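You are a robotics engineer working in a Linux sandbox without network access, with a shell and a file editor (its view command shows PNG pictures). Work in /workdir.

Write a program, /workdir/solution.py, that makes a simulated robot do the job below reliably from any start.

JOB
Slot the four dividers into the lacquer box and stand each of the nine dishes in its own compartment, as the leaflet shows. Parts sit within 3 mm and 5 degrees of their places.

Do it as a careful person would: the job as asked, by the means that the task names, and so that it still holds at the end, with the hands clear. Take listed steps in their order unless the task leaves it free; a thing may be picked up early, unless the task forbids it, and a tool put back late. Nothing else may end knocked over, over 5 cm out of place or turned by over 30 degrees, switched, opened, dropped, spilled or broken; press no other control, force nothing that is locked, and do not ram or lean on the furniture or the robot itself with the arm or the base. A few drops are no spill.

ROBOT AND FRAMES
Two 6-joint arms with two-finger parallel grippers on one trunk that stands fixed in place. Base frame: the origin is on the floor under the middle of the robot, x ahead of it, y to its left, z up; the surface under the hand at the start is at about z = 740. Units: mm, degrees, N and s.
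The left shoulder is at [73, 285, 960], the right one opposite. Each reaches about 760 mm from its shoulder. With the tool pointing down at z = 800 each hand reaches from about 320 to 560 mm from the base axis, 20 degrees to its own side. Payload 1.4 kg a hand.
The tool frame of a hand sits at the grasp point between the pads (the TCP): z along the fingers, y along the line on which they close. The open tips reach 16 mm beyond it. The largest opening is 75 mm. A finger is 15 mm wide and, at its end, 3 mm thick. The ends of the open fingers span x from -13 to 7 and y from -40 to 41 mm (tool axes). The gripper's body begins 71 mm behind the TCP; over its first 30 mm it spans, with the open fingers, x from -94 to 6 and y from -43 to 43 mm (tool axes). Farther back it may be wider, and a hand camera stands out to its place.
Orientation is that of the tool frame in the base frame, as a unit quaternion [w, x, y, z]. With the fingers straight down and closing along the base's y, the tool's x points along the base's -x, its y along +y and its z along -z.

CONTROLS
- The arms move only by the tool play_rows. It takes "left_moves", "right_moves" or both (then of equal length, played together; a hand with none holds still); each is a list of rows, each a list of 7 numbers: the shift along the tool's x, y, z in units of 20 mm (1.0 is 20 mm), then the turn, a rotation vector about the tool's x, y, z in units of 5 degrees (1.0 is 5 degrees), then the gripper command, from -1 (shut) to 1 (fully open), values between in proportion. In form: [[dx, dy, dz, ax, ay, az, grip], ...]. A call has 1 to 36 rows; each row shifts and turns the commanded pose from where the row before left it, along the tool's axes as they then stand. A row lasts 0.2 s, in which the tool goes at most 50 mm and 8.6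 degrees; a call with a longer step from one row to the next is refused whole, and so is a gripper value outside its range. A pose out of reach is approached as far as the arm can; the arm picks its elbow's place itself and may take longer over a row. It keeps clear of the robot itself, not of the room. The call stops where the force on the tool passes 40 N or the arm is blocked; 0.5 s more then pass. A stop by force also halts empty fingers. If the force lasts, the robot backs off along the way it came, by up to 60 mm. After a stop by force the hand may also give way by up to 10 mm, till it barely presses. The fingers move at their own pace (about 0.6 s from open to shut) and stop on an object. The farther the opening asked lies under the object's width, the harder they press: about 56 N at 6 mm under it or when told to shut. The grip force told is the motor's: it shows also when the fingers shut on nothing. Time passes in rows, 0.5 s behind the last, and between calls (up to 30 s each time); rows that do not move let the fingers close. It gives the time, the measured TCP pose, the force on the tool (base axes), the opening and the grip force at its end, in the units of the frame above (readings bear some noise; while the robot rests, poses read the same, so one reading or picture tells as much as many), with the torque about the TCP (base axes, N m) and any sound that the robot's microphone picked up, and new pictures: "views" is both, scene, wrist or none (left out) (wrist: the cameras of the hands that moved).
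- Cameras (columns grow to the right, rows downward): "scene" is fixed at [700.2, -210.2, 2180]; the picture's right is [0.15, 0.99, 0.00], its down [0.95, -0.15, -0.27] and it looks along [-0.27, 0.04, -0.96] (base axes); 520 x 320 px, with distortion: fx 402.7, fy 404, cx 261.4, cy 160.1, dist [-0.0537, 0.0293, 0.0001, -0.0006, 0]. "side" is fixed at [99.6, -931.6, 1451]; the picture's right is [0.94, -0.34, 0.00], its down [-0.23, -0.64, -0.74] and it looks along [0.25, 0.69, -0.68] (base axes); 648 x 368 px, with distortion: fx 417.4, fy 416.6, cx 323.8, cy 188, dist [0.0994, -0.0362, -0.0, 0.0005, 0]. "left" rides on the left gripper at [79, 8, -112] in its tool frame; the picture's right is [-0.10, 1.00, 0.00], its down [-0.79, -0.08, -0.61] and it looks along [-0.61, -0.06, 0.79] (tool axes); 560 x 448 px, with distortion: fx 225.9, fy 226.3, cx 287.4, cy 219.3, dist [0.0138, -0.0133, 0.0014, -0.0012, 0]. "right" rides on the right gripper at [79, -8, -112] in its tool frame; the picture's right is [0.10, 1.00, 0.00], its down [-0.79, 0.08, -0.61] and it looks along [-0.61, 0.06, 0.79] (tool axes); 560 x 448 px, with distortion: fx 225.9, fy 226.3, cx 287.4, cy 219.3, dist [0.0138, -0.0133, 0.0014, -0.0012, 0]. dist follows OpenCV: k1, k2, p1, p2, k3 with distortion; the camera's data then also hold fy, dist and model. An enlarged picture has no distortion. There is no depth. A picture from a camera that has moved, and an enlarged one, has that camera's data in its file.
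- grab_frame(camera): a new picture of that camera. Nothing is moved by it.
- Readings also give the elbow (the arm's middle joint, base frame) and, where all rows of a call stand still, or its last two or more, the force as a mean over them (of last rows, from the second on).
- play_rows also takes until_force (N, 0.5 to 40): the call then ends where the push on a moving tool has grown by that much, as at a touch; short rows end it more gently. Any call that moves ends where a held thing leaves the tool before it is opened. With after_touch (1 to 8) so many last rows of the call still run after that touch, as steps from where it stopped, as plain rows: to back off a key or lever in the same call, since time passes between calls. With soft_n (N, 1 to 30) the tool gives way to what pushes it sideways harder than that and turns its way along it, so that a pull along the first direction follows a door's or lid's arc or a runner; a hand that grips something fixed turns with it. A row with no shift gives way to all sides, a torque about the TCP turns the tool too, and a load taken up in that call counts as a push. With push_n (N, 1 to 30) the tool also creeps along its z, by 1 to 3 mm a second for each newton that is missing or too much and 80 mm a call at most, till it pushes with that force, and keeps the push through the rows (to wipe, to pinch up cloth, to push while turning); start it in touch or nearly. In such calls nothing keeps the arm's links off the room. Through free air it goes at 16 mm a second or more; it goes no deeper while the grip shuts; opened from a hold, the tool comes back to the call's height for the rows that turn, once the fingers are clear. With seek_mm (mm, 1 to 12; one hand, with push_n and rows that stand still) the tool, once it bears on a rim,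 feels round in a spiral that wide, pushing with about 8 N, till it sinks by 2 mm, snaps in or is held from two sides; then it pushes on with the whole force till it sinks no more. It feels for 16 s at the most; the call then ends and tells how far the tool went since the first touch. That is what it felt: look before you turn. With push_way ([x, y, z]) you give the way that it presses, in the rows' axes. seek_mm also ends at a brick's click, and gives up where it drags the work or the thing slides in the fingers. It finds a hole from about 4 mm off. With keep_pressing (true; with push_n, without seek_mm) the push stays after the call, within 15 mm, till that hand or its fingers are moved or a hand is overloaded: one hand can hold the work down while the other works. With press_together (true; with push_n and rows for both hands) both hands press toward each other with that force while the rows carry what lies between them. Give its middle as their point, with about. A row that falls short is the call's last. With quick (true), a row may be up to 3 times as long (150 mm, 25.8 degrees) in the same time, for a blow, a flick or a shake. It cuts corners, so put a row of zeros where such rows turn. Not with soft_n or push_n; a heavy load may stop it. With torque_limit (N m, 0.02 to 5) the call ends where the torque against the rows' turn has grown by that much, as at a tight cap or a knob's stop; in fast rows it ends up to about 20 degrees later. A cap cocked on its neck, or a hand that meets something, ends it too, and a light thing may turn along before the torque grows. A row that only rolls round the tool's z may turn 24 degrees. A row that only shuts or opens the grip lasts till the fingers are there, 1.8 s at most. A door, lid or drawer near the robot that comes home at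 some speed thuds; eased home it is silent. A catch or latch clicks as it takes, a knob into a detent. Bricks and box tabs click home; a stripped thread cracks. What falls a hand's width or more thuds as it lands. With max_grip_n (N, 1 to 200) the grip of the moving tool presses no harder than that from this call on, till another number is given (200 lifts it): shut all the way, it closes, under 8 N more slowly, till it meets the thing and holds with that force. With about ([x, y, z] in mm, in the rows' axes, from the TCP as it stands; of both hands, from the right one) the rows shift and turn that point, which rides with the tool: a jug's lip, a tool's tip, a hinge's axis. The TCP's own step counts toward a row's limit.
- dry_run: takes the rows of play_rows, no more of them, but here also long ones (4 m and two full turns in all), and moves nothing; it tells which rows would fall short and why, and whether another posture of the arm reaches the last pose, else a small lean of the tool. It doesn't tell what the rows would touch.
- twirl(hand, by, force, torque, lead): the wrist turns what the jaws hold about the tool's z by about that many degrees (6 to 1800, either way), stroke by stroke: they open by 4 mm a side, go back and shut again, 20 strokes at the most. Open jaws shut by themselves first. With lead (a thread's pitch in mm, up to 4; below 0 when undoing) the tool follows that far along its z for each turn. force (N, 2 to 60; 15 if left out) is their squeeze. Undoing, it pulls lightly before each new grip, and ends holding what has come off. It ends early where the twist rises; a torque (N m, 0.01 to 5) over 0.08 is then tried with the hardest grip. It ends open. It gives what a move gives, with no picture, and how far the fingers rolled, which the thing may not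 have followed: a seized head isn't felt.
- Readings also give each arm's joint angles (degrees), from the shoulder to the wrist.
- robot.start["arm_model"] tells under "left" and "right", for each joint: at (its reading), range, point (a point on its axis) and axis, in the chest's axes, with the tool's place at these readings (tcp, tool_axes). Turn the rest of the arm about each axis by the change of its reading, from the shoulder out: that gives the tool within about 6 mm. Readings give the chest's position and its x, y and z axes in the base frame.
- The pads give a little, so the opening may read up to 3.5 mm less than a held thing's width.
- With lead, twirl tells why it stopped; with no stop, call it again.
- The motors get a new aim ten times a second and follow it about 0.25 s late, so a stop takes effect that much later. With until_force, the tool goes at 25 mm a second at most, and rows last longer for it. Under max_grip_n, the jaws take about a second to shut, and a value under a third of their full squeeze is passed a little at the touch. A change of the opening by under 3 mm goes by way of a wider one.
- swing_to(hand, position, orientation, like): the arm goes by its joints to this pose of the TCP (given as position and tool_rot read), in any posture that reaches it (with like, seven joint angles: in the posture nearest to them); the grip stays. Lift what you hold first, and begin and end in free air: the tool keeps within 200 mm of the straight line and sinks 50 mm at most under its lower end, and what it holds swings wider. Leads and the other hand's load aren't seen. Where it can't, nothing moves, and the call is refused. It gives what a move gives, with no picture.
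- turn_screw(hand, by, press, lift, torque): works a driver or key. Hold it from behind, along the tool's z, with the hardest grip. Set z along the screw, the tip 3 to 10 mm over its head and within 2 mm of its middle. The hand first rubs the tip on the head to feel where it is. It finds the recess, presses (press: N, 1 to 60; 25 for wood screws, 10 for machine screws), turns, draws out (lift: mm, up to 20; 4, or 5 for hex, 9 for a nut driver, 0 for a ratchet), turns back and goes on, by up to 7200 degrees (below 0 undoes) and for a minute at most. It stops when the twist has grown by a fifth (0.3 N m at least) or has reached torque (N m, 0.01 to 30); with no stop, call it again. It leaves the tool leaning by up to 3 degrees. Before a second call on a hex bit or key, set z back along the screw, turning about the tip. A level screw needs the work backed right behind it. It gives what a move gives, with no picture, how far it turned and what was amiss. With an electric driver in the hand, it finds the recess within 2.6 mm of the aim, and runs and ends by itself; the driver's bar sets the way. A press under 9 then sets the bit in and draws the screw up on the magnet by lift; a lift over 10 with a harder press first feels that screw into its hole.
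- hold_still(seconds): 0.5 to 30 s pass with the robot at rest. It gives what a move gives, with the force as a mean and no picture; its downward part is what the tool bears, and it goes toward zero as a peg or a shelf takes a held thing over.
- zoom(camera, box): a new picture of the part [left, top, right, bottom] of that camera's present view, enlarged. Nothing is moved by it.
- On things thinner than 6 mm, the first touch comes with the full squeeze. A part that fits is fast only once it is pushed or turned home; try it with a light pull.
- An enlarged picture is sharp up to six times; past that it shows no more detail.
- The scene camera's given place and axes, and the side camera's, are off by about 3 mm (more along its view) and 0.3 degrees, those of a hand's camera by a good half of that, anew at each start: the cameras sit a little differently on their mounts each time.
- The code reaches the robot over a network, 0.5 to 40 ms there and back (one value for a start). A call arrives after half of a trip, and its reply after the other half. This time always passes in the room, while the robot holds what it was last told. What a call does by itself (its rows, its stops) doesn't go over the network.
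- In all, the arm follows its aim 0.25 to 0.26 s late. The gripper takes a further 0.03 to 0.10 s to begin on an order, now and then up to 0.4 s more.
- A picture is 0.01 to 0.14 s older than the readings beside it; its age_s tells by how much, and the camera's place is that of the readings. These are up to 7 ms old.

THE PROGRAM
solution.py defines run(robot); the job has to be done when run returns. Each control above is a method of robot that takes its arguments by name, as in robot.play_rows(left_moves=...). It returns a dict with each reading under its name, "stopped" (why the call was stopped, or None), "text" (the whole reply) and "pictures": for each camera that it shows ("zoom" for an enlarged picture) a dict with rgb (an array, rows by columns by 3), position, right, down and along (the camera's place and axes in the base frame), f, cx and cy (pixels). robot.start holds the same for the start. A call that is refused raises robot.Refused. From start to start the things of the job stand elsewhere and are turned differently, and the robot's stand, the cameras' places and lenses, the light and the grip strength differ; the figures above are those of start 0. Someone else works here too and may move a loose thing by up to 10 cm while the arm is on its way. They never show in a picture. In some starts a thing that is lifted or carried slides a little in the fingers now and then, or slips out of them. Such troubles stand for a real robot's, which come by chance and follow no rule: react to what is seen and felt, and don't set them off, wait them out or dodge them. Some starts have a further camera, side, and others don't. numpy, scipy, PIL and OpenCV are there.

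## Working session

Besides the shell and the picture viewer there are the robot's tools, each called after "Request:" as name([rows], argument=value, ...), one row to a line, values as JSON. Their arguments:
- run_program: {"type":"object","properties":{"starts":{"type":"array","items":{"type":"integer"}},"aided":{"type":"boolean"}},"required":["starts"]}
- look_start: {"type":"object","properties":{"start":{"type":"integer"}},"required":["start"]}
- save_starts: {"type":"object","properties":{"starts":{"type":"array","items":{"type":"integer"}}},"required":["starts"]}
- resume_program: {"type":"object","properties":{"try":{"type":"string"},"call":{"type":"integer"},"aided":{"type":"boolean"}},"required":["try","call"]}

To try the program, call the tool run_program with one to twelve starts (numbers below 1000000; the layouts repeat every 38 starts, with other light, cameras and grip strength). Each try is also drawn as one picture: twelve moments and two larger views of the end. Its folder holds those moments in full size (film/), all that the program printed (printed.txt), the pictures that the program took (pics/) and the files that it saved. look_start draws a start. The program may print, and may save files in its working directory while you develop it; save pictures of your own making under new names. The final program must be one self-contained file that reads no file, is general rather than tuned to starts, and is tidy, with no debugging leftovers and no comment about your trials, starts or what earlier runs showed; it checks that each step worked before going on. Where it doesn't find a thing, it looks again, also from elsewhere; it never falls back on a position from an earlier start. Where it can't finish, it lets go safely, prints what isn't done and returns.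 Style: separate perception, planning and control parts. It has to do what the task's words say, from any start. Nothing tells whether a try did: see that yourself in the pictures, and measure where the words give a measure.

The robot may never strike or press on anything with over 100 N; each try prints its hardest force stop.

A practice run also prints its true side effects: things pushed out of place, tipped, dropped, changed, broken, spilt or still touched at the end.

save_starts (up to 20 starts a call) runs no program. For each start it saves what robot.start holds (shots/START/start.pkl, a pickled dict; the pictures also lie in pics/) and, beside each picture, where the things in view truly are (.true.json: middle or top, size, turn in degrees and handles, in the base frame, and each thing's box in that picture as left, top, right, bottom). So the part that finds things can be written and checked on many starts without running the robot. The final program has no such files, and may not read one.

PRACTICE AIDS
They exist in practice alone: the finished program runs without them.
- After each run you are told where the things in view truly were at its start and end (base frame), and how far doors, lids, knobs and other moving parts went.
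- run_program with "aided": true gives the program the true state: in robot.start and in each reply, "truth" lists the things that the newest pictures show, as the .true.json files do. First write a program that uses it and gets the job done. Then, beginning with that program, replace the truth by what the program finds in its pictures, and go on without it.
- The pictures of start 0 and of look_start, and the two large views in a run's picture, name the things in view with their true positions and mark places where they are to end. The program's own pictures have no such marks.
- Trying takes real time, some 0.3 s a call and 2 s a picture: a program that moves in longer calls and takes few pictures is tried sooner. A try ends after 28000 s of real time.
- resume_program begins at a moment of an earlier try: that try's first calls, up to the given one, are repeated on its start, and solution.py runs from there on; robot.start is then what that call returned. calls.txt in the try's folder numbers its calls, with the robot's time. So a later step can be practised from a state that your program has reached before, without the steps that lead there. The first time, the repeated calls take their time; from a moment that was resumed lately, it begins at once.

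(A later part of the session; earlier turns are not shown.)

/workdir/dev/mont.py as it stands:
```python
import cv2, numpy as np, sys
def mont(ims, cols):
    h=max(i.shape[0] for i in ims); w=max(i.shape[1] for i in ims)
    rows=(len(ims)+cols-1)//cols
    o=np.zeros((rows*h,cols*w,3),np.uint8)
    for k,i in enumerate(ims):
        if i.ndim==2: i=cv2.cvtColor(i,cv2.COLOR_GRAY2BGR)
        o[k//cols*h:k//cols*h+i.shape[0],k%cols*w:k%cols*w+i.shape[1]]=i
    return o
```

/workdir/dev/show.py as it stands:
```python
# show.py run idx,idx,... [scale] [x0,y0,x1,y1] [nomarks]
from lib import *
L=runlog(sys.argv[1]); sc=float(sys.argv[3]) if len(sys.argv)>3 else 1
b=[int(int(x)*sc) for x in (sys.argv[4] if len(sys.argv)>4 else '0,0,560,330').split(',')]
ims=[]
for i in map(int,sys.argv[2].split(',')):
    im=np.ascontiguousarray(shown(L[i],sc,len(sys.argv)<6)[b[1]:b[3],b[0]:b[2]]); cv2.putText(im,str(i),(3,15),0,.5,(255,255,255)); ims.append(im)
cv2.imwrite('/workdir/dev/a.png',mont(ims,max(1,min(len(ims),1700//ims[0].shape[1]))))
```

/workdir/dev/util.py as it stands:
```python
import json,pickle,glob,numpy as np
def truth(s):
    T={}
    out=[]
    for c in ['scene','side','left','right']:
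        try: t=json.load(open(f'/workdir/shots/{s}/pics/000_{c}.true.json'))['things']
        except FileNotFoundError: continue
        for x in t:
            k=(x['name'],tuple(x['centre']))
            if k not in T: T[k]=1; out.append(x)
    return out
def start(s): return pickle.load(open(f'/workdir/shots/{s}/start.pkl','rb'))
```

Request:
run_program(starts=[53,65,72,61,59,69,58,67,71,52,48,54], aided=true)

```text
start 53: the program ran to its end; ended at 654 s after 348 calls; force stops 0; side effects: none; picture: runs/028_start53/film.png
truly, at the start (base frame, mm): lacquer box middle [346.0, -47.0, 755.0], turned 87.0 degrees; plain divider middle [358.0, 270.0, 755.0], turned -5.0 degrees; black divider middle [362.0, 320.0, 755.0], turned -5.0 degrees; plain divider middle [350.0, 171.0, 755.0], turned -5.0 degrees; black divider middle [354.0, 221.0, 755.0], turned -5.0 degrees; black bean dish middle [365.0, -407.0, 764.0], turned -90.0 degrees; egg roll dish middle [545.0, -468.0, 760.0], turned 86.0 degrees; kelp roll dish middle [372.0, -322.0, 764.0], turned -101.0 degrees; fish cake dish middle [368.0, -498.0, 760.0], turned -156.0 degrees; prawn dish middle [269.0, -229.0, 764.0], turned 110.0 degrees; chestnut dish middle [177.0, -268.0, 760.0], turned 84.0 degrees; lotus root dish middle [228.0, -489.0, 760.0], turned -57.0 degrees; salmon roe dish middle [497.0, -268.0, 765.0], turned 59.0 degrees; carrot dish middle [467.0, -349.0, 764.0], turned -111.0 degrees; divider tray middle [356.0, 245.0, 746.0], turned -95.0 degrees; serving tray middle [365.0, -325.0, 746.0], turned -90.0 degrees
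truly, at the end (base frame, mm): lacquer box middle [346.0, -47.0, 755.0], turned 87.0 degrees; plain divider middle [386.0, -49.0, 758.0], turned -93.0 degrees; black divider middle [344.0, -86.0, 758.0], turned -3.0 degrees; plain divider middle [307.0, -45.0, 758.0], turned -93.0 degrees; black divider middle [348.0, -7.0, 758.0], turned -3.0 degrees; black bean dish middle [430.0, 28.0, 767.0], turned -21.0 degrees; egg roll dish middle [426.0, -51.0, 767.0], turned 144.0 degrees; kelp roll dish middle [421.0, -129.0, 767.0], turned -51.0 degrees; fish cake dish middle [351.0, 32.0, 767.0], turned -77.0 degrees; prawn dish middle [347.0, -48.0, 767.0], turned 100.0 degrees; chestnut dish middle [342.0, -127.0, 767.0], turned 132.0 degrees; lotus root dish middle [272.0, 36.0, 767.0], turned 72.0 degrees; salmon roe dish middle [268.0, -42.0, 767.0], turned 77.0 degrees; carrot dish middle [263.0, -122.0, 767.0], turned -52.0 degrees; divider tray middle [356.0, 246.0, 746.0], turned -95.0 degrees

start 65: the program ran to its end; ended at 689 s after 369 calls; force stops 0; side effects: none; picture: runs/028_start65/film.png
truly, at the start (base frame, mm): lacquer box middle [352.0, -57.0, 755.0], turned -90.0 degrees; plain divider middle [415.0, 260.0, 755.0], turned 0.0 degrees; black divider middle [415.0, 310.0, 755.0], turned 0.0 degrees; plain divider middle [415.0, 160.0, 755.0], turned 0.0 degrees; black divider middle [415.0, 210.0, 755.0], turned 0.0 degrees; black bean dish middle [230.0, -373.0, 762.0], turned -15.0 degrees; egg roll dish middle [726.0, -333.0, 760.0], turned -27.0 degrees; kelp roll dish middle [382.0, -527.0, 760.0], turned 50.0 degrees; fish cake dish middle [513.0, -386.0, 764.0], turned 108.0 degrees; prawn dish middle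 [532.0, -45.0, 760.0], turned 94.0 degrees; chestnut dish middle [532.0, -122.0, 760.0], turned -65.0 degrees; lotus root dish middle [348.0, -301.0, 764.0], turned -156.0 degrees; salmon roe dish middle [538.0, -273.0, 764.0], turned -59.0 degrees; carrot dish middle [435.0, -417.0, 764.0], turned -73.0 degrees; serving tray middle [415.0, -325.0, 746.0], turned -90.0 degrees; divider tray middle [415.0, 235.0, 746.0], turned -90.0 degrees
truly, at the end (base frame, mm): lacquer box middle [352.0, -57.0, 755.0], turned -90.0 degrees; plain divider middle [313.0, -57.0, 758.0], turned -90.0 degrees; black divider middle [352.0, -18.0, 758.0], turned 0.0 degrees; plain divider middle [392.0, -57.0, 758.0], turned -90.0 degrees; black divider middle [352.0, -96.0, 758.0], turned 0.0 degrees; black bean dish middle [432.0, 24.0, 767.0], turned 73.0 degrees; egg roll dish middle [433.0, -57.0, 767.0], turned 13.0 degrees; kelp roll dish middle [431.0, -136.0, 767.0], turned 129.0 degrees; fish cake dish middle [354.0, 23.0, 767.0], turned 167.0 degrees; prawn dish middle [353.0, -57.0, 767.0], turned 94.0 degrees; chestnut dish middle [352.0, -137.0, 767.0], turned -26.0 degrees; lotus root dish middle [273.0, 22.0, 767.0], turned -105.0 degrees; salmon roe dish middle [273.0, -57.0, 767.0], turned -20.0 degrees; carrot dish middle [274.0, -136.0, 767.0], turned -3.0 degrees; divider tray middle [415.0, 235.0, 746.0], turned -90.0 degrees

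start 72: the program ran to its end; ended at 1885 s after 967 calls; force stops 1, the hardest at 40 N; side effects: none; picture: runs/028_start72/film.png
truly, at the start (base frame, mm): lacquer box middle [506.0, -43.0, 755.0], turned 97.0 degrees; plain divider middle [515.0, 260.0, 755.0], turned 0.0 degrees; black divider middle [515.0, 310.0, 755.0], turned 0.0 degrees; plain divider middle [515.0, 160.0, 755.0], turned 0.0 degrees; black divider middle [515.0, 210.0, 755.0], turned 0.0 degrees; black bean dish middle [501.0, -520.0, 760.0], turned 141.0 degrees; egg roll dish middle [615.0, -296.0, 764.0], turned -40.0 degrees; kelp roll dish middle [520.0, -376.0, 764.0], turned 115.0 degrees; fish cake dish middle [753.0, -517.0, 760.0], turned -84.0 degrees; prawn dish middle [330.0, -236.0, 762.0], turned -156.0 degrees; chestnut dish middle [716.0, -403.0, 760.0], turned 166.0 degrees; lotus root dish middle [362.0, -489.0, 760.0], turned 17.0 degrees; salmon roe dish middle [515.0, -243.0, 764.0], turned 169.0 degrees; carrot dish middle [330.0, -367.0, 762.0], turned 117.0 degrees; divider tray middle [515.0, 235.0, 746.0], turned -90.0 degrees; serving tray middle [515.0, -325.0, 746.0], turned -90.0 degrees
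truly, at the end (base frame, mm): lacquer box middle [506.0, -42.0, 755.0], turned 97.0 degrees; plain divider middle [545.0, -38.0, 758.0], turned -83.0 degrees; black divider middle [511.0, -82.0, 758.0], turned 7.0 degrees; plain divider middle [467.0, -47.0, 758.0], turned -83.0 degrees; black divider middle [502.0, -3.0, 758.0], turned 7.0 degrees; black bean dish middle [575.0, 45.0, 767.0], turned -148.0 degrees; egg roll dish middle [584.0, -33.0, 767.0], turned 1.0 degrees; kelp roll dish middle [595.0, -111.0, 767.0], turned 165.0 degrees; fish cake dish middle [782.0, -529.0, 760.0], turned -72.0 degrees; prawn dish middle [505.0, -43.0, 767.0], turned -151.0 degrees; chestnut dish middle [515.0, -121.0, 767.0], turned -53.0 degrees; lotus root dish middle [419.0, 26.0, 767.0], turned 96.0 degrees; salmon roe dish middle [428.0, -51.0, 767.0], turned -137.0 degrees; carrot dish middle [438.0, -131.0, 767.0], turned -172.0 degrees

start 61: the program ran to its end; ended at 793 s after 427 calls; force stops 0; side effects: none; picture: runs/028_start61/film.png
truly, at the start (base frame, mm): lacquer box middle [370.0, 55.0, 755.0], turned -90.0 degrees; plain divider middle [405.0, 365.0, 755.0], turned 2.0 degrees; black divider middle [403.0, 415.0, 755.0], turned 2.0 degrees; plain divider middle [409.0, 265.0, 755.0], turned 2.0 degrees; black divider middle [407.0, 315.0, 755.0], turned 2.0 degrees; black bean dish middle [630.0, -247.0, 760.0], turned 118.0 degrees; egg roll dish middle [545.0, 96.0, 760.0], turned 85.0 degrees; kelp roll dish middle [339.0, -235.0, 764.0], turned 26.0 degrees; fish cake dish middle [650.0, -346.0, 760.0], turned 72.0 degrees; prawn dish middle [514.0, -128.0, 764.0], turned 6.0 degrees; chestnut dish middle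 [548.0, -29.0, 760.0], turned 19.0 degrees; lotus root dish middle [205.0, -291.0, 760.0], turned -97.0 degrees; salmon roe dish middle [457.0, -404.0, 760.0], turned 46.0 degrees; carrot dish middle [474.0, -222.0, 764.0], turned 80.0 degrees; serving tray middle [415.0, -225.0, 746.0], turned -90.0 degrees; divider tray middle [406.0, 340.0, 746.0], turned -88.0 degrees
truly, at the end (base frame, mm): lacquer box middle [370.0, 55.0, 755.0], turned -90.0 degrees; plain divider middle [409.0, 55.0, 758.0], turned -90.0 degrees; black divider middle [370.0, 94.0, 758.0], turned 0.0 degrees; plain divider middle [330.0, 55.0, 758.0], turned -90.0 degrees; black divider middle [370.0, 15.0, 758.0], turned 0.0 degrees; black bean dish middle [449.0, 135.0, 767.0], turned 161.0 degrees; egg roll dish middle [449.0, 55.0, 767.0], turned 55.0 degrees; kelp roll dish middle [450.0, -24.0, 767.0], turned 57.0 degrees; fish cake dish middle [370.0, 134.0, 767.0], turned 121.0 degrees; prawn dish middle [371.0, 56.0, 767.0], turned 37.0 degrees; chestnut dish middle [371.0, -25.0, 767.0], turned 29.0 degrees; lotus root dish middle [290.0, 135.0, 767.0], turned -47.0 degrees; salmon roe dish middle [292.0, 55.0, 767.0], turned 97.0 degrees; carrot dish middle [291.0, -24.0, 767.0], turned 121.0 degrees; divider tray middle [406.0, 340.0, 746.0], turned -88.0 degrees

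start 59: the program ran to its end; ended at 741 s after 411 calls; force stops 0; side effects: none; picture: runs/028_start59/film.png
truly, at the start (base frame, mm): lacquer box middle [302.0, -49.0, 755.0], turned -89.0 degrees; plain divider middle [365.0, 260.0, 755.0], turned 0.0 degrees; black divider middle [365.0, 310.0, 755.0], turned 0.0 degrees; plain divider middle [365.0, 160.0, 755.0], turned 0.0 degrees; black divider middle [365.0, 210.0, 755.0], turned 0.0 degrees; black bean dish middle [276.0, -408.0, 764.0], turned 11.0 degrees; egg roll dish middle [380.0, -241.0, 764.0], turned 44.0 degrees; kelp roll dish middle [307.0, -537.0, 760.0], turned -100.0 degrees; fish cake dish middle [489.0, -423.0, 764.0], turned 47.0 degrees; prawn dish middle [235.0, -313.0, 764.0], turned -161.0 degrees; chestnut dish middle [477.0, -97.0, 760.0], turned 108.0 degrees; lotus root dish middle [507.0, -539.0, 760.0], turned 14.0 degrees; salmon roe dish middle [491.0, -13.0, 760.0], turned -147.0 degrees; carrot dish middle [383.0, -381.0, 764.0], turned -29.0 degrees; serving tray middle [365.0, -325.0, 746.0], turned -90.0 degrees; divider tray middle [365.0, 235.0, 746.0], turned -90.0 degrees
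truly, at the end (base frame, mm): lacquer box middle [301.0, -48.0, 755.0], turned -89.0 degrees; plain divider middle [341.0, -47.0, 758.0], turned -89.0 degrees; black divider middle [303.0, -88.0, 758.0], turned 1.0 degrees; plain divider middle [262.0, -50.0, 758.0], turned -89.0 degrees; black divider middle [301.0, -9.0, 758.0], turned 1.0 degrees; black bean dish middle [378.0, 32.0, 767.0], turned 56.0 degrees; egg roll dish middle [381.0, -46.0, 767.0], turned 94.0 degrees; kelp roll dish middle [384.0, -125.0, 767.0], turned 0.0 degrees; fish cake dish middle [300.0, 31.0, 767.0], turned 119.0 degrees; prawn dish middle [302.0, -48.0, 767.0], turned 100.0 degrees; chestnut dish middle [303.0, -128.0, 767.0], turned 158.0 degrees; lotus root dish middle [221.0, 29.0, 767.0], turned 112.0 degrees; salmon roe dish middle [222.0, -50.0, 767.0], turned 43.0 degrees; carrot dish middle [223.0, -129.0, 767.0], turned -47.0 degrees; divider tray middle [365.0, 235.0, 746.0], turned -90.0 degrees; serving tray middle [365.0, -325.0, 746.0], turned -90.0 degrees

start 69: the program ran to its end; ended at 701 s after 380 calls; force stops 0; side effects: none; picture: runs/028_start69/film.png
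truly, at the start (base frame, mm): lacquer box middle [311.0, 13.0, 755.0], turned -88.0 degrees; plain divider middle [348.0, 312.0, 755.0], turned -1.0 degrees; black divider middle [348.0, 362.0, 755.0], turned -1.0 degrees; plain divider middle [346.0, 212.0, 755.0], turned -1.0 degrees; black divider middle [347.0, 262.0, 755.0], turned -1.0 degrees; black bean dish middle [550.0, -304.0, 761.0], turned -42.0 degrees; egg roll dish middle [465.0, -193.0, 764.0], turned -53.0 degrees; kelp roll dish middle [265.0, -275.0, 764.0], turned -16.0 degrees; fish cake dish middle [438.0, -486.0, 760.0], turned 109.0 degrees; prawn dish middle [248.0, -194.0, 764.0], turned 180.0 degrees; chestnut dish middle [465.0, -275.0, 764.0], turned 95.0 degrees; lotus root dish middle [314.0, -467.0, 760.0], turned -124.0 degrees; salmon roe dish middle [503.0, -82.0, 760.0], turned -87.0 degrees; carrot dish middle [365.0, -275.0, 764.0], turned -154.0 degrees; serving tray middle [365.0, -275.0, 746.0], turned -90.0 degrees; divider tray middle [347.0, 287.0, 746.0], turned -91.0 degrees
truly, at the end (base frame, mm): lacquer box middle [311.0, 13.0, 755.0], turned -88.0 degrees; plain divider middle [351.0, 14.0, 758.0], turned -89.0 degrees; black divider middle [311.0, 53.0, 758.0], turned 1.0 degrees; plain divider middle [272.0, 12.0, 758.0], turned -88.0 degrees; black divider middle [313.0, -27.0, 758.0], turned 2.0 degrees; black bean dish middle [389.0, 95.0, 767.0], turned 7.0 degrees; egg roll dish middle [392.0, 16.0, 767.0], turned -42.0 degrees; kelp roll dish middle [393.0, -63.0, 767.0], turned 94.0 degrees; fish cake dish middle [309.0, 92.0, 767.0], turned -171.0 degrees; prawn dish middle [312.0, 13.0, 767.0], turned 169.0 degrees; chestnut dish middle [314.0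, -67.0, 767.0], turned 144.0 degrees; lotus root dish middle [231.0, 91.0, 767.0], turned -36.0 degrees; salmon roe dish middle [233.0, 10.0, 767.0], turned -147.0 degrees; carrot dish middle [235.0, -68.0, 767.0], turned -104.0 degrees; divider tray middle [347.0, 287.0, 746.0], turned -91.0 degrees

start 58: the program ran to its end; ended at 741 s after 407 calls; force stops 0; side effects: none; picture: runs/028_start58/film.png
truly, at the start (base frame, mm): lacquer box middle [361.0, -103.0, 755.0], turned -90.0 degrees; plain divider middle [406.0, 219.0, 755.0], turned -4.0 degrees; black divider middle [409.0, 269.0, 755.0], turned -4.0 degrees; plain divider middle [399.0, 119.0, 755.0], turned -4.0 degrees; black divider middle [402.0, 169.0, 755.0], turned -4.0 degrees; black bean dish middle [403.0, -603.0, 760.0], turned 156.0 degrees; egg roll dish middle [537.0, -89.0, 760.0], turned -14.0 degrees; kelp roll dish middle [286.0, -404.0, 764.0], turned -85.0 degrees; fish cake dish middle [496.0, -400.0, 764.0], turned -157.0 degrees; prawn dish middle [490.0, -288.0, 764.0], turned -110.0 degrees; chestnut dish middle [685.0, -374.0, 760.0], turned -132.0 degrees; lotus root dish middle [533.0, -564.0, 760.0], turned -115.0 degrees; salmon roe dish middle [338.0, -302.0, 764.0], turned 94.0 degrees; carrot dish middle [415.0, -375.0, 764.0], turned -154.0 degrees; divider tray middle [404.0, 194.0, 746.0], turned -94.0 degrees; serving tray middle [415.0, -375.0, 746.0], turned -90.0 degrees
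truly, at the end (base frame, mm): lacquer box middle [361.0, -103.0, 755.0], turned -90.0 degrees; plain divider middle [321.0, -104.0, 758.0], turned -90.0 degrees; black divider middle [361.0, -64.0, 758.0], turned 0.0 degrees; plain divider middle [400.0, -103.0, 758.0], turned -90.0 degrees; black divider middle [361.0, -143.0, 758.0], turned 0.0 degrees; black bean dish middle [439.0, -24.0, 767.0], turned -55.0 degrees; egg roll dish middle [439.0, -104.0, 767.0], turned 18.0 degrees; kelp roll dish middle [441.0, -183.0, 767.0], turned -5.0 degrees; fish cake dish middle [360.0, -25.0, 767.0], turned -86.0 degrees; prawn dish middle [361.0, -104.0, 767.0], turned -70.0 degrees; chestnut dish middle [362.0, -182.0, 767.0], turned -84.0 degrees; lotus root dish middle [282.0, -26.0, 767.0], turned -36.0 degrees; salmon roe dish middle [282.0, -103.0, 767.0], turned 134.0 degrees; carrot dish middle [282.0, -182.0, 767.0], turned -85.0 degrees; divider tray middle [404.0, 194.0, 746.0], turned -94.0 degrees; serving tray middle [415.0, -375.0, 746.0], turned -90.0 degrees

start 67: the program ran to its end; ended at 703 s after 381 calls; force stops 0; side effects: none; picture: runs/028_start67/film.png
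truly, at the start (base frame, mm): lacquer box middle [331.0, -53.0, 755.0], turned -90.0 degrees; plain divider middle [364.0, 267.0, 755.0], turned -2.0 degrees; black divider middle [366.0, 317.0, 755.0], turned -2.0 degrees; plain divider middle [361.0, 167.0, 755.0], turned -2.0 degrees; black divider middle [362.0, 217.0, 755.0], turned -2.0 degrees; black bean dish middle [372.0, -534.0, 760.0], turned 31.0 degrees; egg roll dish middle [465.0, -243.0, 764.0], turned -53.0 degrees; kelp roll dish middle [265.0, -325.0, 764.0], turned -16.0 degrees; fish cake dish middle [582.0, -342.0, 760.0], turned -62.0 degrees; prawn dish middle [233.0, -247.0, 764.0], turned -160.0 degrees; chestnut dish middle [269.0, -513.0, 760.0], turned -109.0 degrees; lotus root dish middle [482.0, -416.0, 764.0], turned 72.0 degrees; salmon roe dish middle [365.0, -243.0, 764.0], turned 169.0 degrees; carrot dish middle [384.0, -373.0, 764.0], turned -71.0 degrees; serving tray middle [365.0, -325.0, 746.0], turned -90.0 degrees; divider tray middle [363.0, 242.0, 746.0], turned -92.0 degrees
truly, at the end (base frame, mm): lacquer box middle [331.0, -52.0, 755.0], turned -90.0 degrees; plain divider middle [370.0, -52.0, 758.0], turned -90.0 degrees; black divider middle [331.0, -92.0, 758.0], turned 0.0 degrees; plain divider middle [291.0, -53.0, 758.0], turned -90.0 degrees; black divider middle [331.0, -13.0, 758.0], turned 0.0 degrees; black bean dish middle [410.0, 27.0, 767.0], turned 110.0 degrees; egg roll dish middle [410.0, -53.0, 767.0], turned -14.0 degrees; kelp roll dish middle [410.0, -131.0, 767.0], turned 83.0 degrees; fish cake dish middle [330.0, 26.0, 767.0], turned 135.0 degrees; prawn dish middle [331.0, -53.0, 767.0], turned -130.0 degrees; chestnut dish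 middle [331.0, -132.0, 767.0], turned 0.0 degrees; lotus root dish middle [251.0, 25.0, 767.0], turned 141.0 degrees; salmon roe dish middle [253.0, -53.0, 767.0], turned -142.0 degrees; carrot dish middle [252.0, -132.0, 767.0], turned -1.0 degrees; divider tray middle [363.0, 242.0, 746.0], turned -92.0 degrees; serving tray middle [365.0, -325.0, 746.0], turned -90.0 degrees

start 71: the program ran to its end; ended at 730 s after 409 calls; force stops 0; side effects: none; picture: runs/028_start71/film.png
truly, at the start (base frame, mm): lacquer box middle [404.0, -98.0, 755.0], turned -93.0 degrees; plain divider middle [415.0, 210.0, 755.0], turned 0.0 degrees; black divider middle [415.0, 260.0, 755.0], turned 0.0 degrees; plain divider middle [415.0, 110.0, 755.0], turned 0.0 degrees; black divider middle [415.0, 160.0, 755.0], turned 0.0 degrees; black bean dish middle [634.0, -408.0, 760.0], turned -1.0 degrees; egg roll dish middle [395.0, -299.0, 764.0], turned 91.0 degrees; kelp roll dish middle [315.0, -375.0, 764.0], turned -16.0 degrees; fish cake dish middle [457.0, -559.0, 760.0], turned 25.0 degrees; prawn dish middle [497.0, -279.0, 764.0], turned -110.0 degrees; chestnut dish middle [414.0, -461.0, 764.0], turned 125.0 degrees; lotus root dish middle [287.0, -460.0, 764.0], turned -43.0 degrees; salmon roe dish middle [502.0, -470.0, 764.0], turned -156.0 degrees; carrot dish middle [463.0, -379.0, 764.0], turned -68.0 degrees; serving tray middle [415.0, -375.0, 746.0], turned -90.0 degrees; divider tray middle [415.0, 185.0, 746.0], turned -90.0 degrees
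truly, at the end (base frame, mm): lacquer box middle [404.0, -98.0, 755.0], turned -93.0 degrees; plain divider middle [364.0, -96.0, 758.0], turned -93.0 degrees; black divider middle [401.0, -138.0, 758.0], turned -3.0 degrees; plain divider middle [443.0, -100.0, 758.0], turned 87.0 degrees; black divider middle [405.0, -59.0, 758.0], turned -3.0 degrees; black bean dish middle [488.0, -24.0, 767.0], turned 48.0 degrees; egg roll dish middle [483.0, -104.0, 767.0], turned 129.0 degrees; kelp roll dish middle [479.0, -181.0, 767.0], turned 44.0 degrees; fish cake dish middle [409.0, -19.0, 767.0], turned 99.0 degrees; prawn dish middle [404.0, -99.0, 767.0], turned -24.0 degrees; chestnut dish middle [399.0, -178.0, 767.0], turned -175.0 degrees; lotus root dish middle [330.0, -15.0, 767.0], turned 46.0 degrees; salmon roe dish middle [324.0, -94.0, 767.0], turned -96.0 degrees; carrot dish middle [321.0, -172.0, 767.0], turned -18.0 degrees; divider tray middle [415.0, 185.0, 746.0], turned -90.0 degrees
truly, parts that move: gift box front wall turns from 90 (shut) to 0 (open) degrees: 0 at the start, 0 to 0 on the way, 0 at the end; gift box left front ear turns from 90 (shut) to 0 (open) degrees: -0 at the start, -0 to -0 on the way, -0 at the end

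start 52: the program ran to its end; ended at 682 s after 370 calls; force stops 0; side effects: none; picture: runs/028_start52/film.png
truly, at the start (base frame, mm): lacquer box middle [423.0, 49.0, 755.0], turned -91.0 degrees; plain divider middle [465.0, 360.0, 755.0], turned 0.0 degrees; black divider middle [465.0, 410.0, 755.0], turned 0.0 degrees; plain divider middle [465.0, 260.0, 755.0], turned 0.0 degrees; black divider middle [465.0, 310.0, 755.0], turned 0.0 degrees; black bean dish middle [422.0, -404.0, 760.0], turned -100.0 degrees; egg roll dish middle [596.0, 31.0, 760.0], turned -4.0 degrees; kelp roll dish middle [627.0, -408.0, 760.0], turned -147.0 degrees; fish cake dish middle [509.0, -317.0, 764.0], turned -165.0 degrees; prawn dish middle [565.0, -230.0, 764.0], turned 104.0 degrees; chestnut dish middle [280.0, -192.0, 762.0], turned -38.0 degrees; lotus root dish middle [260.0, -294.0, 760.0], turned 178.0 degrees; salmon roe dish middle [465.0, -143.0, 764.0], turned 169.0 degrees; carrot dish middle [424.0, -238.0, 764.0], turned -58.0 degrees; divider tray middle [465.0, 335.0, 746.0], turned -90.0 degrees; serving tray middle [465.0, -225.0, 746.0], turned -90.0 degrees
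truly, at the end (base frame, mm): lacquer box middle [423.0, 50.0, 755.0], turned -91.0 degrees; plain divider middle [462.0, 49.0, 758.0], turned -91.0 degrees; black divider middle [423.0, 89.0, 758.0], turned -1.0 degrees; plain divider middle [383.0, 50.0, 758.0], turned -91.0 degrees; black divider middle [422.0, 10.0, 758.0], turned -1.0 degrees; black bean dish middle [503.0, 128.0, 767.0], turned -40.0 degrees; egg roll dish middle [503.0, 48.0, 767.0], turned -12.0 degrees; kelp roll dish middle [502.0, -31.0, 767.0], turned -97.0 degrees; fish cake dish middle [424.0, 128.0, 767.0], turned -115.0 degrees; prawn dish middle [424.0, 49.0, 767.0], turned 144.0 degrees; chestnut dish middle [421.0, -30.0, 767.0], turned -37.0 degrees; lotus root dish middle [345.0, 129.0, 767.0], turned -52.0 degrees; salmon roe dish middle [344.0, 50.0, 767.0], turned -172.0 degrees; carrot dish middle [343.0, -29.0, 767.0], turned -19.0 degrees; divider tray middle [465.0, 335.0, 746.0], turned -90.0 degrees

start 48: the program ran to its end; ended at 805 s after 439 calls; force stops 0; side effects: none; picture: runs/028_start48/film.png
truly, at the start (base frame, mm): lacquer box middle [457.0, -40.0, 755.0], turned -93.0 degrees; plain divider middle [517.0, 261.0, 755.0], turned -1.0 degrees; black divider middle [518.0, 311.0, 755.0], turned -1.0 degrees; plain divider middle [516.0, 161.0, 755.0], turned -1.0 degrees; black divider middle [517.0, 211.0, 755.0], turned -1.0 degrees; black bean dish middle [522.0, -500.0, 760.0], turned -112.0 degrees; egg roll dish middle [634.0, -138.0, 760.0], turned -161.0 degrees; kelp roll dish middle [754.0, -332.0, 760.0], turned 54.0 degrees; fish cake dish middle [689.0, -459.0, 762.0], turned -127.0 degrees; prawn dish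 middle [436.0, -541.0, 760.0], turned 147.0 degrees; chestnut dish middle [608.0, -320.0, 764.0], turned 95.0 degrees; lotus root dish middle [381.0, -294.0, 764.0], turned 25.0 degrees; salmon roe dish middle [464.0, -233.0, 764.0], turned -111.0 degrees; carrot dish middle [478.0, -324.0, 764.0], turned 77.0 degrees; serving tray middle [508.0, -320.0, 746.0], turned -90.0 degrees; divider tray middle [517.0, 236.0, 746.0], turned -91.0 degrees
truly, at the end (base frame, mm): lacquer box middle [457.0, -40.0, 755.0], turned -93.0 degrees; plain divider middle [497.0, -41.0, 758.0], turned -93.0 degrees; black divider middle [459.0, 0.0, 758.0], turned -3.0 degrees; plain divider middle [418.0, -38.0, 758.0], turned -93.0 degrees; black divider middle [455.0, -79.0, 758.0], turned -3.0 degrees; black bean dish middle [541.0, 36.0, 767.0], turned -54.0 degrees; egg roll dish middle [537.0, -44.0, 767.0], turned -140.0 degrees; kelp roll dish middle [534.0, -122.0, 767.0], turned 75.0 degrees; fish cake dish middle [463.0, 40.0, 767.0], turned -78.0 degrees; prawn dish middle [458.0, -40.0, 767.0], turned -132.0 degrees; chestnut dish middle [454.0, -119.0, 767.0], turned 136.0 degrees; lotus root dish middle [383.0, 42.0, 767.0], turned 64.0 degrees; salmon roe dish middle [379.0, -35.0, 767.0], turned -71.0 degrees; carrot dish middle [375.0, -115.0, 767.0], turned 128.0 degrees

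start 54: the program ran to its end; ended at 857 s after 468 calls; force stops 0; side effects: none; picture: runs/028_start54/film.png
truly, at the start (base frame, mm): lacquer box middle [371.0, -46.0, 755.0], turned -92.0 degrees; plain divider middle [396.0, 265.0, 755.0], turned 7.0 degrees; black divider middle [391.0, 314.0, 755.0], turned 7.0 degrees; plain divider middle [408.0, 165.0, 755.0], turned 7.0 degrees; black divider middle [402.0, 215.0, 755.0], turned 7.0 degrees; black bean dish middle [587.0, -501.0, 760.0], turned 106.0 degrees; egg roll dish middle [515.0, -243.0, 764.0], turned -53.0 degrees; kelp roll dish middle [314.0, -354.0, 764.0], turned -74.0 degrees; fish cake dish middle [388.0, -526.0, 760.0], turned -65.0 degrees; prawn dish middle [230.0, -308.0, 762.0], turned 4.0 degrees; chestnut dish middle [339.0, -236.0, 764.0], turned 106.0 degrees; lotus root dish middle [404.0, -416.0, 764.0], turned 166.0 degrees; salmon roe dish middle [489.0, -406.0, 764.0], turned -6.0 degrees; carrot dish middle [434.0, -268.0, 764.0], turned 95.0 degrees; serving tray middle [415.0, -325.0, 746.0], turned -90.0 degrees; divider tray middle [399.0, 240.0, 746.0], turned -83.0 degrees
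truly, at the end (base frame, mm): lacquer box middle [371.0, -46.0, 755.0], turned -92.0 degrees; plain divider middle [331.0, -44.0, 758.0], turned -92.0 degrees; black divider middle [369.0, -85.0, 758.0], turned -2.0 degrees; plain divider middle [410.0, -47.0, 758.0], turned -92.0 degrees; black divider middle [372.0, -6.0, 758.0], turned -2.0 degrees; black bean dish middle [453.0, 30.0, 767.0], turned 166.0 degrees; egg roll dish middle [451.0, -49.0, 767.0], turned -25.0 degrees; kelp roll dish middle [447.0, -128.0, 767.0], turned -35.0 degrees; fish cake dish middle [374.0, 33.0, 767.0], turned 8.0 degrees; prawn dish middle [372.0, -45.0, 767.0], turned 72.0 degrees; chestnut dish middle [369.0, -125.0, 767.0], turned 126.0 degrees; lotus root dish middle [295.0, 37.0, 767.0], turned -144.0 degrees; salmon roe dish middle [293.0, -43.0, 767.0], turned -5.0 degrees; carrot dish middle [289.0, -121.0, 767.0], turned 144.0 degrees; divider tray middle [399.0, 240.0, 746.0], turned -83.0 degrees
```

```bash
cd /workdir/dev; python3 ov.py 028 | cut -c1-900; grep -n -B1 -A14 "FETCH_DISH fish" ../runs/028_start72/printed.txt | cut -c1-190 | head -60; grep CAL ../runs/028_start72/printed.txt
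```

```text
028_start48 PLAI64 + PLAI101 + BLAC132 + BLAC162 - + BLAC217 =2.1 BLAC239 =1.0 EGG268 =1.1 KELP290 =2.0 FISH313 =1.6 PRAW333 =0.3 CHES351 =1.0 LOTU371 =0.9 SALM393 =0.5 CARR410 =0.7 All dividers and dishes are in their places.
028_start52 PLAI64 + PLAI93 + BLAC122 + BLAC156 + BLAC185 =0.7 EGG210 =1.1 KELP231 =1.0 FISH252 =0.8 PRAW270 =0.9 CHES287 =1.0 LOTU304 =0.5 SALM323 =0.6 CARR341 =0.3 All dividers and dishes are in their places.
028_start53 PLAI64 + PLAI91 + BLAC119 + BLAC149 + BLAC176 =0.9 EGG196 =0.6 KELP213 =0.8 FISH232 =1.1 PRAW250 =1.1 CHES268 =1.2 LOTU285 =0.4 SALM302 =0.8 CARR319 =0.6 All dividers and dishes are in their places.
028_start54 PLAI64 + PLAI92 + BLAC122 + BLAC149 - + BLAC185 =0.3 EGG213 =1.0 KELP231 =0.7 FISH250 =0.5 PRAW268 =3.0 PRAW287 =0.7 CHES311 =1.0 LOTU331 =0.2 SALM351 <c359 right row 10 SLIP [ 484. -270. 831.] 20.6> SALM396 =3.9 SALM413 =0.9 CARR434 =0.4 All dividers and dishes are in their places.
028_start58 PLAI66 + PLAI95 - + BLAC137 + BLAC165 + BLAC193 =5.1 BLAC214 =3.2 BLAC231 =0.8 EGG248 =1.4 KELP269 =1.2 FISH287 =0.6 PRAW304 =0.3 CHES321 =1.1 LOTU340 =1.3 SALM359 =1.0 CARR377 =0.8 All dividers and dishes are in their places.
028_start59 PLAI57 + PLAI87 - + BLAC127 + BLAC157 + BLAC184 <c189 nosee black bean dish> BLAC214 =0.5 EGG232 =0.3 KELP249 =1.8 FISH266 =2.1 FISH283 =0.6 PRAW301 =0.4 CHES319 =0.7 LOTU340 =0.2 SALM358 =1.0 CARR382 =2.0 All dividers and dishes are in their places.
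028_start61 PLAI64 + PLAI93 + BLAC131 + BLAC158 + BLAC185 =2.1 BLAC204 =1.7 EGG225 =0.4 KELP244 =1.0 FISH264 =0.3 PRAW281 =1.0 CHES302 =1.1 LOTU319 =4.0 LOTU336 =2.2 LOTU358 =1.6 SALM377 =1.2 CARR398 =0.6 All dividers and dishes are in their places.
028_start65 PLAI64 + PLAI92 + BLAC123 + BLAC153 + BLAC185 =1.7 EGG209 =1.7 KELP229 =0.4 FISH247 =1.5 PRAW265 =0.3 CHES283 =1.0 LOTU304 =0.5 SALM322 =0.3 CARR339 =0.5 All dividers and dishes are in their places.
028_start67 PLAI65 + PLAI93 - + BLAC129 + BLAC166 + BLAC202 =1.0 EGG221 =0.5 KELP238 =0.6 FISH255 =1.0 PRAW278 =0.5 CHES298 =0.7 LOTU315 =1.3 SALM332 =0.9 CARR351 =0.1 All dividers and dishes are in their places.
028_start69 PLAI60 + PLAI87 + BLAC117 + BLAC146 + BLAC177 =1.1 EGG198 =1.8 KELP218 =1.8 FISH237 =0.4 PRAW259 =0.7 CHES277 =0.9 LOTU296 =3.2 LOTU315 =1.2 SALM333 =0.8 CARR350 =0.5 All dividers and dishes are in their places.
028_start71 PLAI63 + PLAI96 + BLAC129 + BLAC161 + BLAC193 =1.2 EGG216 =0.7 KELP233 =1.1 FISH250 =1.2 PRAW273 <c280 right row 10 SLIP [ 493. -273. 828.] 14.5> PRAW305 =0.3 CHES323 =0.6 LOTU343 =0.5 SALM360 =0.8 CARR380 =0.8 All dividers and dishes are in their places.
028_start72 PLAI63 + PLAI88 - + BLAC132 + BLAC159 - + BLAC203 =2.1 BLAC226 =0.5 EGG251 =4.5 EGG271 =0.4 KELP299 =0.8 FISH318 FISH320 <c330 fish cake dish has not come up with fingers> PRAW356 <c369 right row 11 SLIP [ 326. -234. 823.] 20.4> PRAW423 =1.5 CHES443 =2.3 CHES467 =0.8 LOTU486 =1.0 SALM504 =0.9 CARR524 =0.7 <c542 no dish is to be seen within reach> <c568 no dish is to be seen within reach> <c593 no dish is to be seen within reach> <c618 no dish is to be seen within reach> <c643 no dish is to be seen within reach> <c668 no dish is to be seen within reach> <c693 no dish is to be seen within reach> FISH770 <c777 fingers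 missed fish cake dish> <c806 left row 12 force on tool passed its limit at 4 [191. 614. 856.] 75.0> <c818 no dish is to be seen within reach> <c845 left row 10 arm was blocked> <c857 no dish is to be seen within reach> <c884 left row 8 arm was blocked> <c896 no dis
345- PLAN spin 0 right lean 64 cost 39.4 firm 0 yaw -19 at [-6.88  0.   38.2 ] via [ 620. -500.  742.]
346:FETCH_DISH fish cake c318
347-   #99 c320 dish 0.91/160 [10.7  -3.65  0.36 -0.32  1.5   0.  ]
348- PLAN spin 0 right lean 66 cost 109.1 firm 0 yaw -19 at [-13.09   0.    38.99] via None
349- PLAN spin 0 right lean 66 cost 55.5 firm 0 yaw -19 at [-13.09   0.    38.99] via [ 620. -500.  742.]
350:FETCH_DISH fish cake c320
351-   #100 c322 dish 0.89/158 [-3.71  0.61 -2.24  0.01  0.48 -0.  ]
352-      step [ 0.04  1.28  1.61 -2.79  0.61 -0.  ] miss [-1.96  0.25 -2.83  0.23  0.85  0.67] F [-2.  1. -0.]
353-      step [ 0.06  2.6   1.79 -4.61 -0.07  0.41] miss [-4.46  0.26 -2.7  -0.15  0.63  0.83] F [ 1. -0.  2.]
354-      step [-0.07 -0.71  1.48 -1.51 -0.41 -0.12] miss [-3.86 -1.79  0.04 -0.16 -0.12  0.33] F [ 4. -2. -1.]
355-      step [ 0.08 -0.49  1.4  -2.4   0.27  0.  ] miss [-1.82  0.22  3.92  0.05 -1.6   0.66] F [ 4. -0.  2.]
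356-      step [-0.1   1.65 -3.96  3.72 -0.18 -0.19] miss [-1.4  -1.44  0.87  0.06 -0.19  0.31] F [ 6. -1. -1.]
357-   #101 c328 dish 0.85/123 [ 0.71  0.25 -0.6  -0.04 -0.8   0.01]
358-   grip 0 -> 38.2
359-      step [ 0.32 -6.74  0.56  3.88 -0.57 -0.09] miss [-14.49  -0.06  -3.87  -0.07  -2.33   0.08] F [ 2. -1. -0.]
360-TROUBLE c330 the fish cake dish has not come up with the fingers [ 738. -512.  847.] 0.6
361-Setback: the fish cake dish has not come up with the fingers
362-SURVEY #102 c344 box [501.16 -39.48] 6.9 bars 0 + 4 dishes 9 placed 3 leaflet True |egg [-0.5 -0.6] |blac[-0.6 -0.2] |kelp[ 0.7 -0.6]
363-SEARCH_DISH fish cake c344
364-EXAMINE fish cake c354
--
649- PLAN spin 75 right lean 45 cost 15.3 firm 1 yaw -88 at [ 0.  0. 26.] via None
650:FETCH_DISH fish cake c770
651-   #192 c772 dish 0.76/122 [-0.61  1.38 -0.62  0.03 -0.77  0.26]
652-      step [ 0.18  2.2  -0.   -2.7  -0.02 -0.31] miss [-0.91  0.82 -0.01 -0.04  0.03  0.07] F [ 0.  0. -0.]
653-      step [-0.01  3.63  0.27 -3.9   0.01 -0.08] miss [-2.65  0.86  0.53  0.03  0.03  0.02] F [ 3.  0. -2.]
654-      step [-0.09  0.07 -0.07  0.08 -0.   -0.3 ] miss [-2.26  1.09  1.16  0.32  0.05 -0.29] F [ 1.  0. -0.]
655-   grip 0 -> 32.8
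656-   grip 63.0 -> 62.8
657-TROUBLE c777 the fingers missed the fish cake dish [ 458. -192.  762.] 62.8
658-Setback: the fingers missed the fish cake dish
659-SURVEY #193 c790 box [501.21 -39.49] 6.9 bars 0 + 4 dishes 9 placed 8 leaflet True |egg [-0.5 -0.6] |blac[-0.6 -0.2] |ches[-0.9 -0.3] |carr[ 0.3 -1. ] |lotu[ 0.5 -1.4] |praw[-1.8 -0.5] |
660-SEARCH_DISH fish cake c790
661-EXAMINE fish cake c800
662- STRAY #195 fish cake [ 81.  594.  772.7] None [782.0, -529.0, 760.0] 0
663- STRAY #196 fish cake [ 81.  594.  772.7] None [782.0, -529.0, 760.0] 0
664-   !! 806 {} stopped in row 12 (left hand): the force on the tool passed its limit at 40 N (the readings are from after the stop); the commanded pose is now the measured one
--
709- PLAN spin 85 right lean -40 cost 32.2 firm 0 yaw -65 at [ 0.  0. 28.] via [ 416. -364.  742.]
710:FETCH_DISH fish cake c933
711-TROUBLE c934 the right arm was stopped: row 27 (row 27: the arm would meet the robot's body; short by 5.0 mm and  [ 261. -434.  825.] 62.8
712-Setback: the right arm was stopped: row 27 (row 27: the arm would meet the robot's body; short by 5.0 mm and 1.0 degrees)
713-SURVEY #216 c947 box [501.21 -39.48] 6.9 bars 0 + 4 dishes 9 placed 8 leaflet True |egg [-0.6 -0.6] |blac[-0.6 -0.2] |ches[-0.9 -0.3] |carr[ 0.3 -1. ] |lotu[ 0.5 -1.4] |praw[-1.8 -0.5] |
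714-SEARCH_DISH fish cake c947
715-EXAMINE fish cake c957
716- STRAY #218 fish cake [ 81.  594.  772.7] None [782.0, -529.0, 760.0] 0
717- STRAY #219 fish cake [ 81.  594.  772.7] (array([ 82.7 , 595.71, 803.07]), 104, array([-0.01, -0.97, -0.23])) [782.0, -529.0, 760.0] 0
718- PLAN spin 90 left lean -25 cost 32.7 firm 1 yaw 156 at [ 0.  0. 31.] via None
719- PLAN spin 90 left lean -25 cost 32.7 firm 1 yaw 156 at [ 0.  0. 31.] via None
720:FETCH_DISH fish cake c962
721-TROUBLE c963 the left arm was stopped: row 31 (row 31: the arm would meet the robot's body; short by 4.0 mm and 2 [109. 596. 839.] 63.0
722-Setback: the left arm was stopped: row 31 (row 31: the arm would meet the robot's body; short by 4.0 mm and 2.0 degrees)
723-TROUBLE c964 the left arm has no clear way [108. 596. 842.] 63.0
724-Setback: the left arm has no clear way
725-Not in place: fish cake dish
726-                                                                                                                                                                                          
CAL right 8 [  0.6    0.5   -0.91  -3.74  -0.74  -1.22 -23.81  -3.52   0.5    0.3    0.44  -0.21  -0.1    0.1    0.01]
CAL left 8 [-0.1   0.28  0.05  0.93  0.73 -1.94 -0.76  2.57 -1.3   0.36 -0.23 -0.    0.01  0.    0.05]
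```

```bash
cd /workdir/dev; python3 show.py 028_start72 99,100,101 1; cat > t54.py <<'E'
from lib import *
import re
for r in sorted(glob.glob('/workdir/runs/02[2-9]*')+glob.glob('/workdir/runs/03*')):
    t=open(r+'/printed.txt').read().split('\n'); cal=[l for l in t if l.startswith('CAL right')]
    for i,l in enumerate(t):
        m=re.match(r' PLAN (spin \d+ )?(\w+) lean (\d+) cost (\S+) firm 0 yaw \S+ at (\[.*?\])',l)
        if m and int(m[3])>=50 and t[i+1].startswith('FETCH_DISH'):
            j=i+2
            while j<len(t)-1 and not re.search('grip 0|TROUBLE|PLAN',t[j]): j+=1
            k=j+1
            while k<len(t)-1 and not re.search('STOOD|TROUBLE',t[k]): k+=1
            ms=[re.search(r'miss (\[.*?\])',x)[1] for x in t[i:j] if 'miss [' in x]
            if 'grip' in t[j]: print(r[-11:],t[i+1][11:],'lean',m[3],m[5],ms[-1][:20] if ms else '',t[j].strip()[7:],t[k][:50],cal[-1][12:62] if cal else '')
E
python3 t54.py | tr -s ' '
```

```text
025_start39 egg roll c464 lean 56 [-2.95 0. 32.96] [-0.79 -0.85 0.6 - -> 50.1 STOOD egg roll [ -93.04 -205.99 -0.21] 2.4 true [-0.38 -0.55 0.63 -0.03 -0.5 -0.39 3.03 0.03 -
025_start39 kelp roll c526 lean 64 [-0.88 0. 38.2 ] [ 0.02 0.46 0.7 -> 49.9 STOOD kelp roll [ 84.77 -236.12 -5.45] 2.9 tru [-0.38 -0.55 0.63 -0.03 -0.5 -0.39 3.03 0.03 -
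025_start39 salmon roe c920 lean 56 [-8.95 0. 32.96] [-1.26 0.5 -1.09 - -> 36.2 TROUBLE c939 the hand's camera does not show the s [-0.38 -0.55 0.63 -0.03 -0.5 -0.39 3.03 0.03 -
025_start39 salmon roe c1539 lean 56 [ 0.05 0. 32.96] [ 0.76 0.38 -0.04 - -> 33.4 TROUBLE c1553 the fingers missed the salmon roe di [-0.38 -0.55 0.63 -0.03 -0.5 -0.39 3.03 0.03 -
025_start39 salmon roe c1619 lean 56 [-11.95 0. 32.96] [-1.74 -1.29 -0.9 - -> 37.9 TROUBLE c1628 the hand's camera does not show the [-0.38 -0.55 0.63 -0.03 -0.5 -0.39 3.03 0.03 -
025_start42 fish cake c514 lean 59 [-0.31 0. 34.69] [ 0.4 -0.09 -1.33 - -> 50.1 STOOD fish cake [ 54.57 -339.51 0.99] 1.8 tru [ 0.61 -0.61 0.74 -2.03 -2.67 0.68 -17.45 
025_start42 carrot c806 lean 56 [ 0.05 0. 32.96] [ 0.04 0.23 -0.09 -> 38.5 TROUBLE c821 the hand's camera does not show the c [ 0.61 -0.61 0.74 -2.03 -2.67 0.68 -17.45 
025_start42 carrot c884 lean 56 [ 0.05 0. 32.96] [ 0.49 -1.3 -1.85 - -> 38.2 TROUBLE c899 the hand's camera does not show the c [ 0.61 -0.61 0.74 -2.03 -2.67 0.68 -17.45 
025_start42 carrot c954 lean 56 [ 0.05 0. 32.96] [ 0.02 1.07 0.39 -> 37.7 TROUBLE c970 the hand's camera does not show the c [ 0.61 -0.61 0.74 -2.03 -2.67 0.68 -17.45 
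025_start47 kelp roll c432 lean 56 [ 0.05 0. 32.96] [-0.36 0.16 -1.74 -> 50.4 STOOD kelp roll [ 182.37 -209.33 -3.35] 2.4 tru [ 0.53 -0.19 0.42 1.2 -2.25 2.77 10.07 9.9 -
026_start66 black bean c187 lean 64 [-3.88 0. 38.2 ] [-1.03 -0.14 1.68 - -> 49.9 STOOD black bean [ 199.96 -389.57 -7.35] 2.8 tr [ -0.3 -0.44 0.37 -0.95 0.27 0.08 -13.07 
027_start45 egg roll c335 lean 62 [-0.66 0. 36.4 ] [ 2.16 -1. 2.81 - -> 50.0 STOOD egg roll [ 153.92 -408.95 -12.67] 3.4 true [-0.01 0.5 0.58 3.53 -0.51 -4.48 10.73 -6.27 -
027_start50 fish cake c409 lean 64 [-3.88 0. 38.2 ] [0.15 0.39 0.25 0.18 -> 49.6 STOOD fish cake [ 183.28 -311.43 -2.93] 2.6 tru [-0.18 -0.11 0.49 1.96 -1.22 -1.48 10.93 5.45 -
027_start53 fish cake c414 lean 56 [-2.95 0. 32.96] [-0.19 0.69 -0.73 -> 50.2 STOOD fish cake [ 21.65 -274.41 -3.11] 1.7 tru [ 0.07 -0.77 0.82 -4.35 -1.48 1.12 -17.76 
027_start73 black bean c219 lean 66 [-10.09 0. 38.99] [ 2.4 -0.53 -0.12 -> 48.2 TROUBLE c239 the hand's camera does not show the b [-0.63 -0.17 0.64 2.02 2.22 -2.52 6.65 -3.28 -
028_start72 fish cake c320 lean 66 [-13.09 0. 38.99] [-1.4 -1.44 0.87 -> 38.2 TROUBLE c330 the fish cake dish has not come up wi [ 0.6 0.5 -0.91 -3.74 -0.74 -1.22 -23.81 
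```

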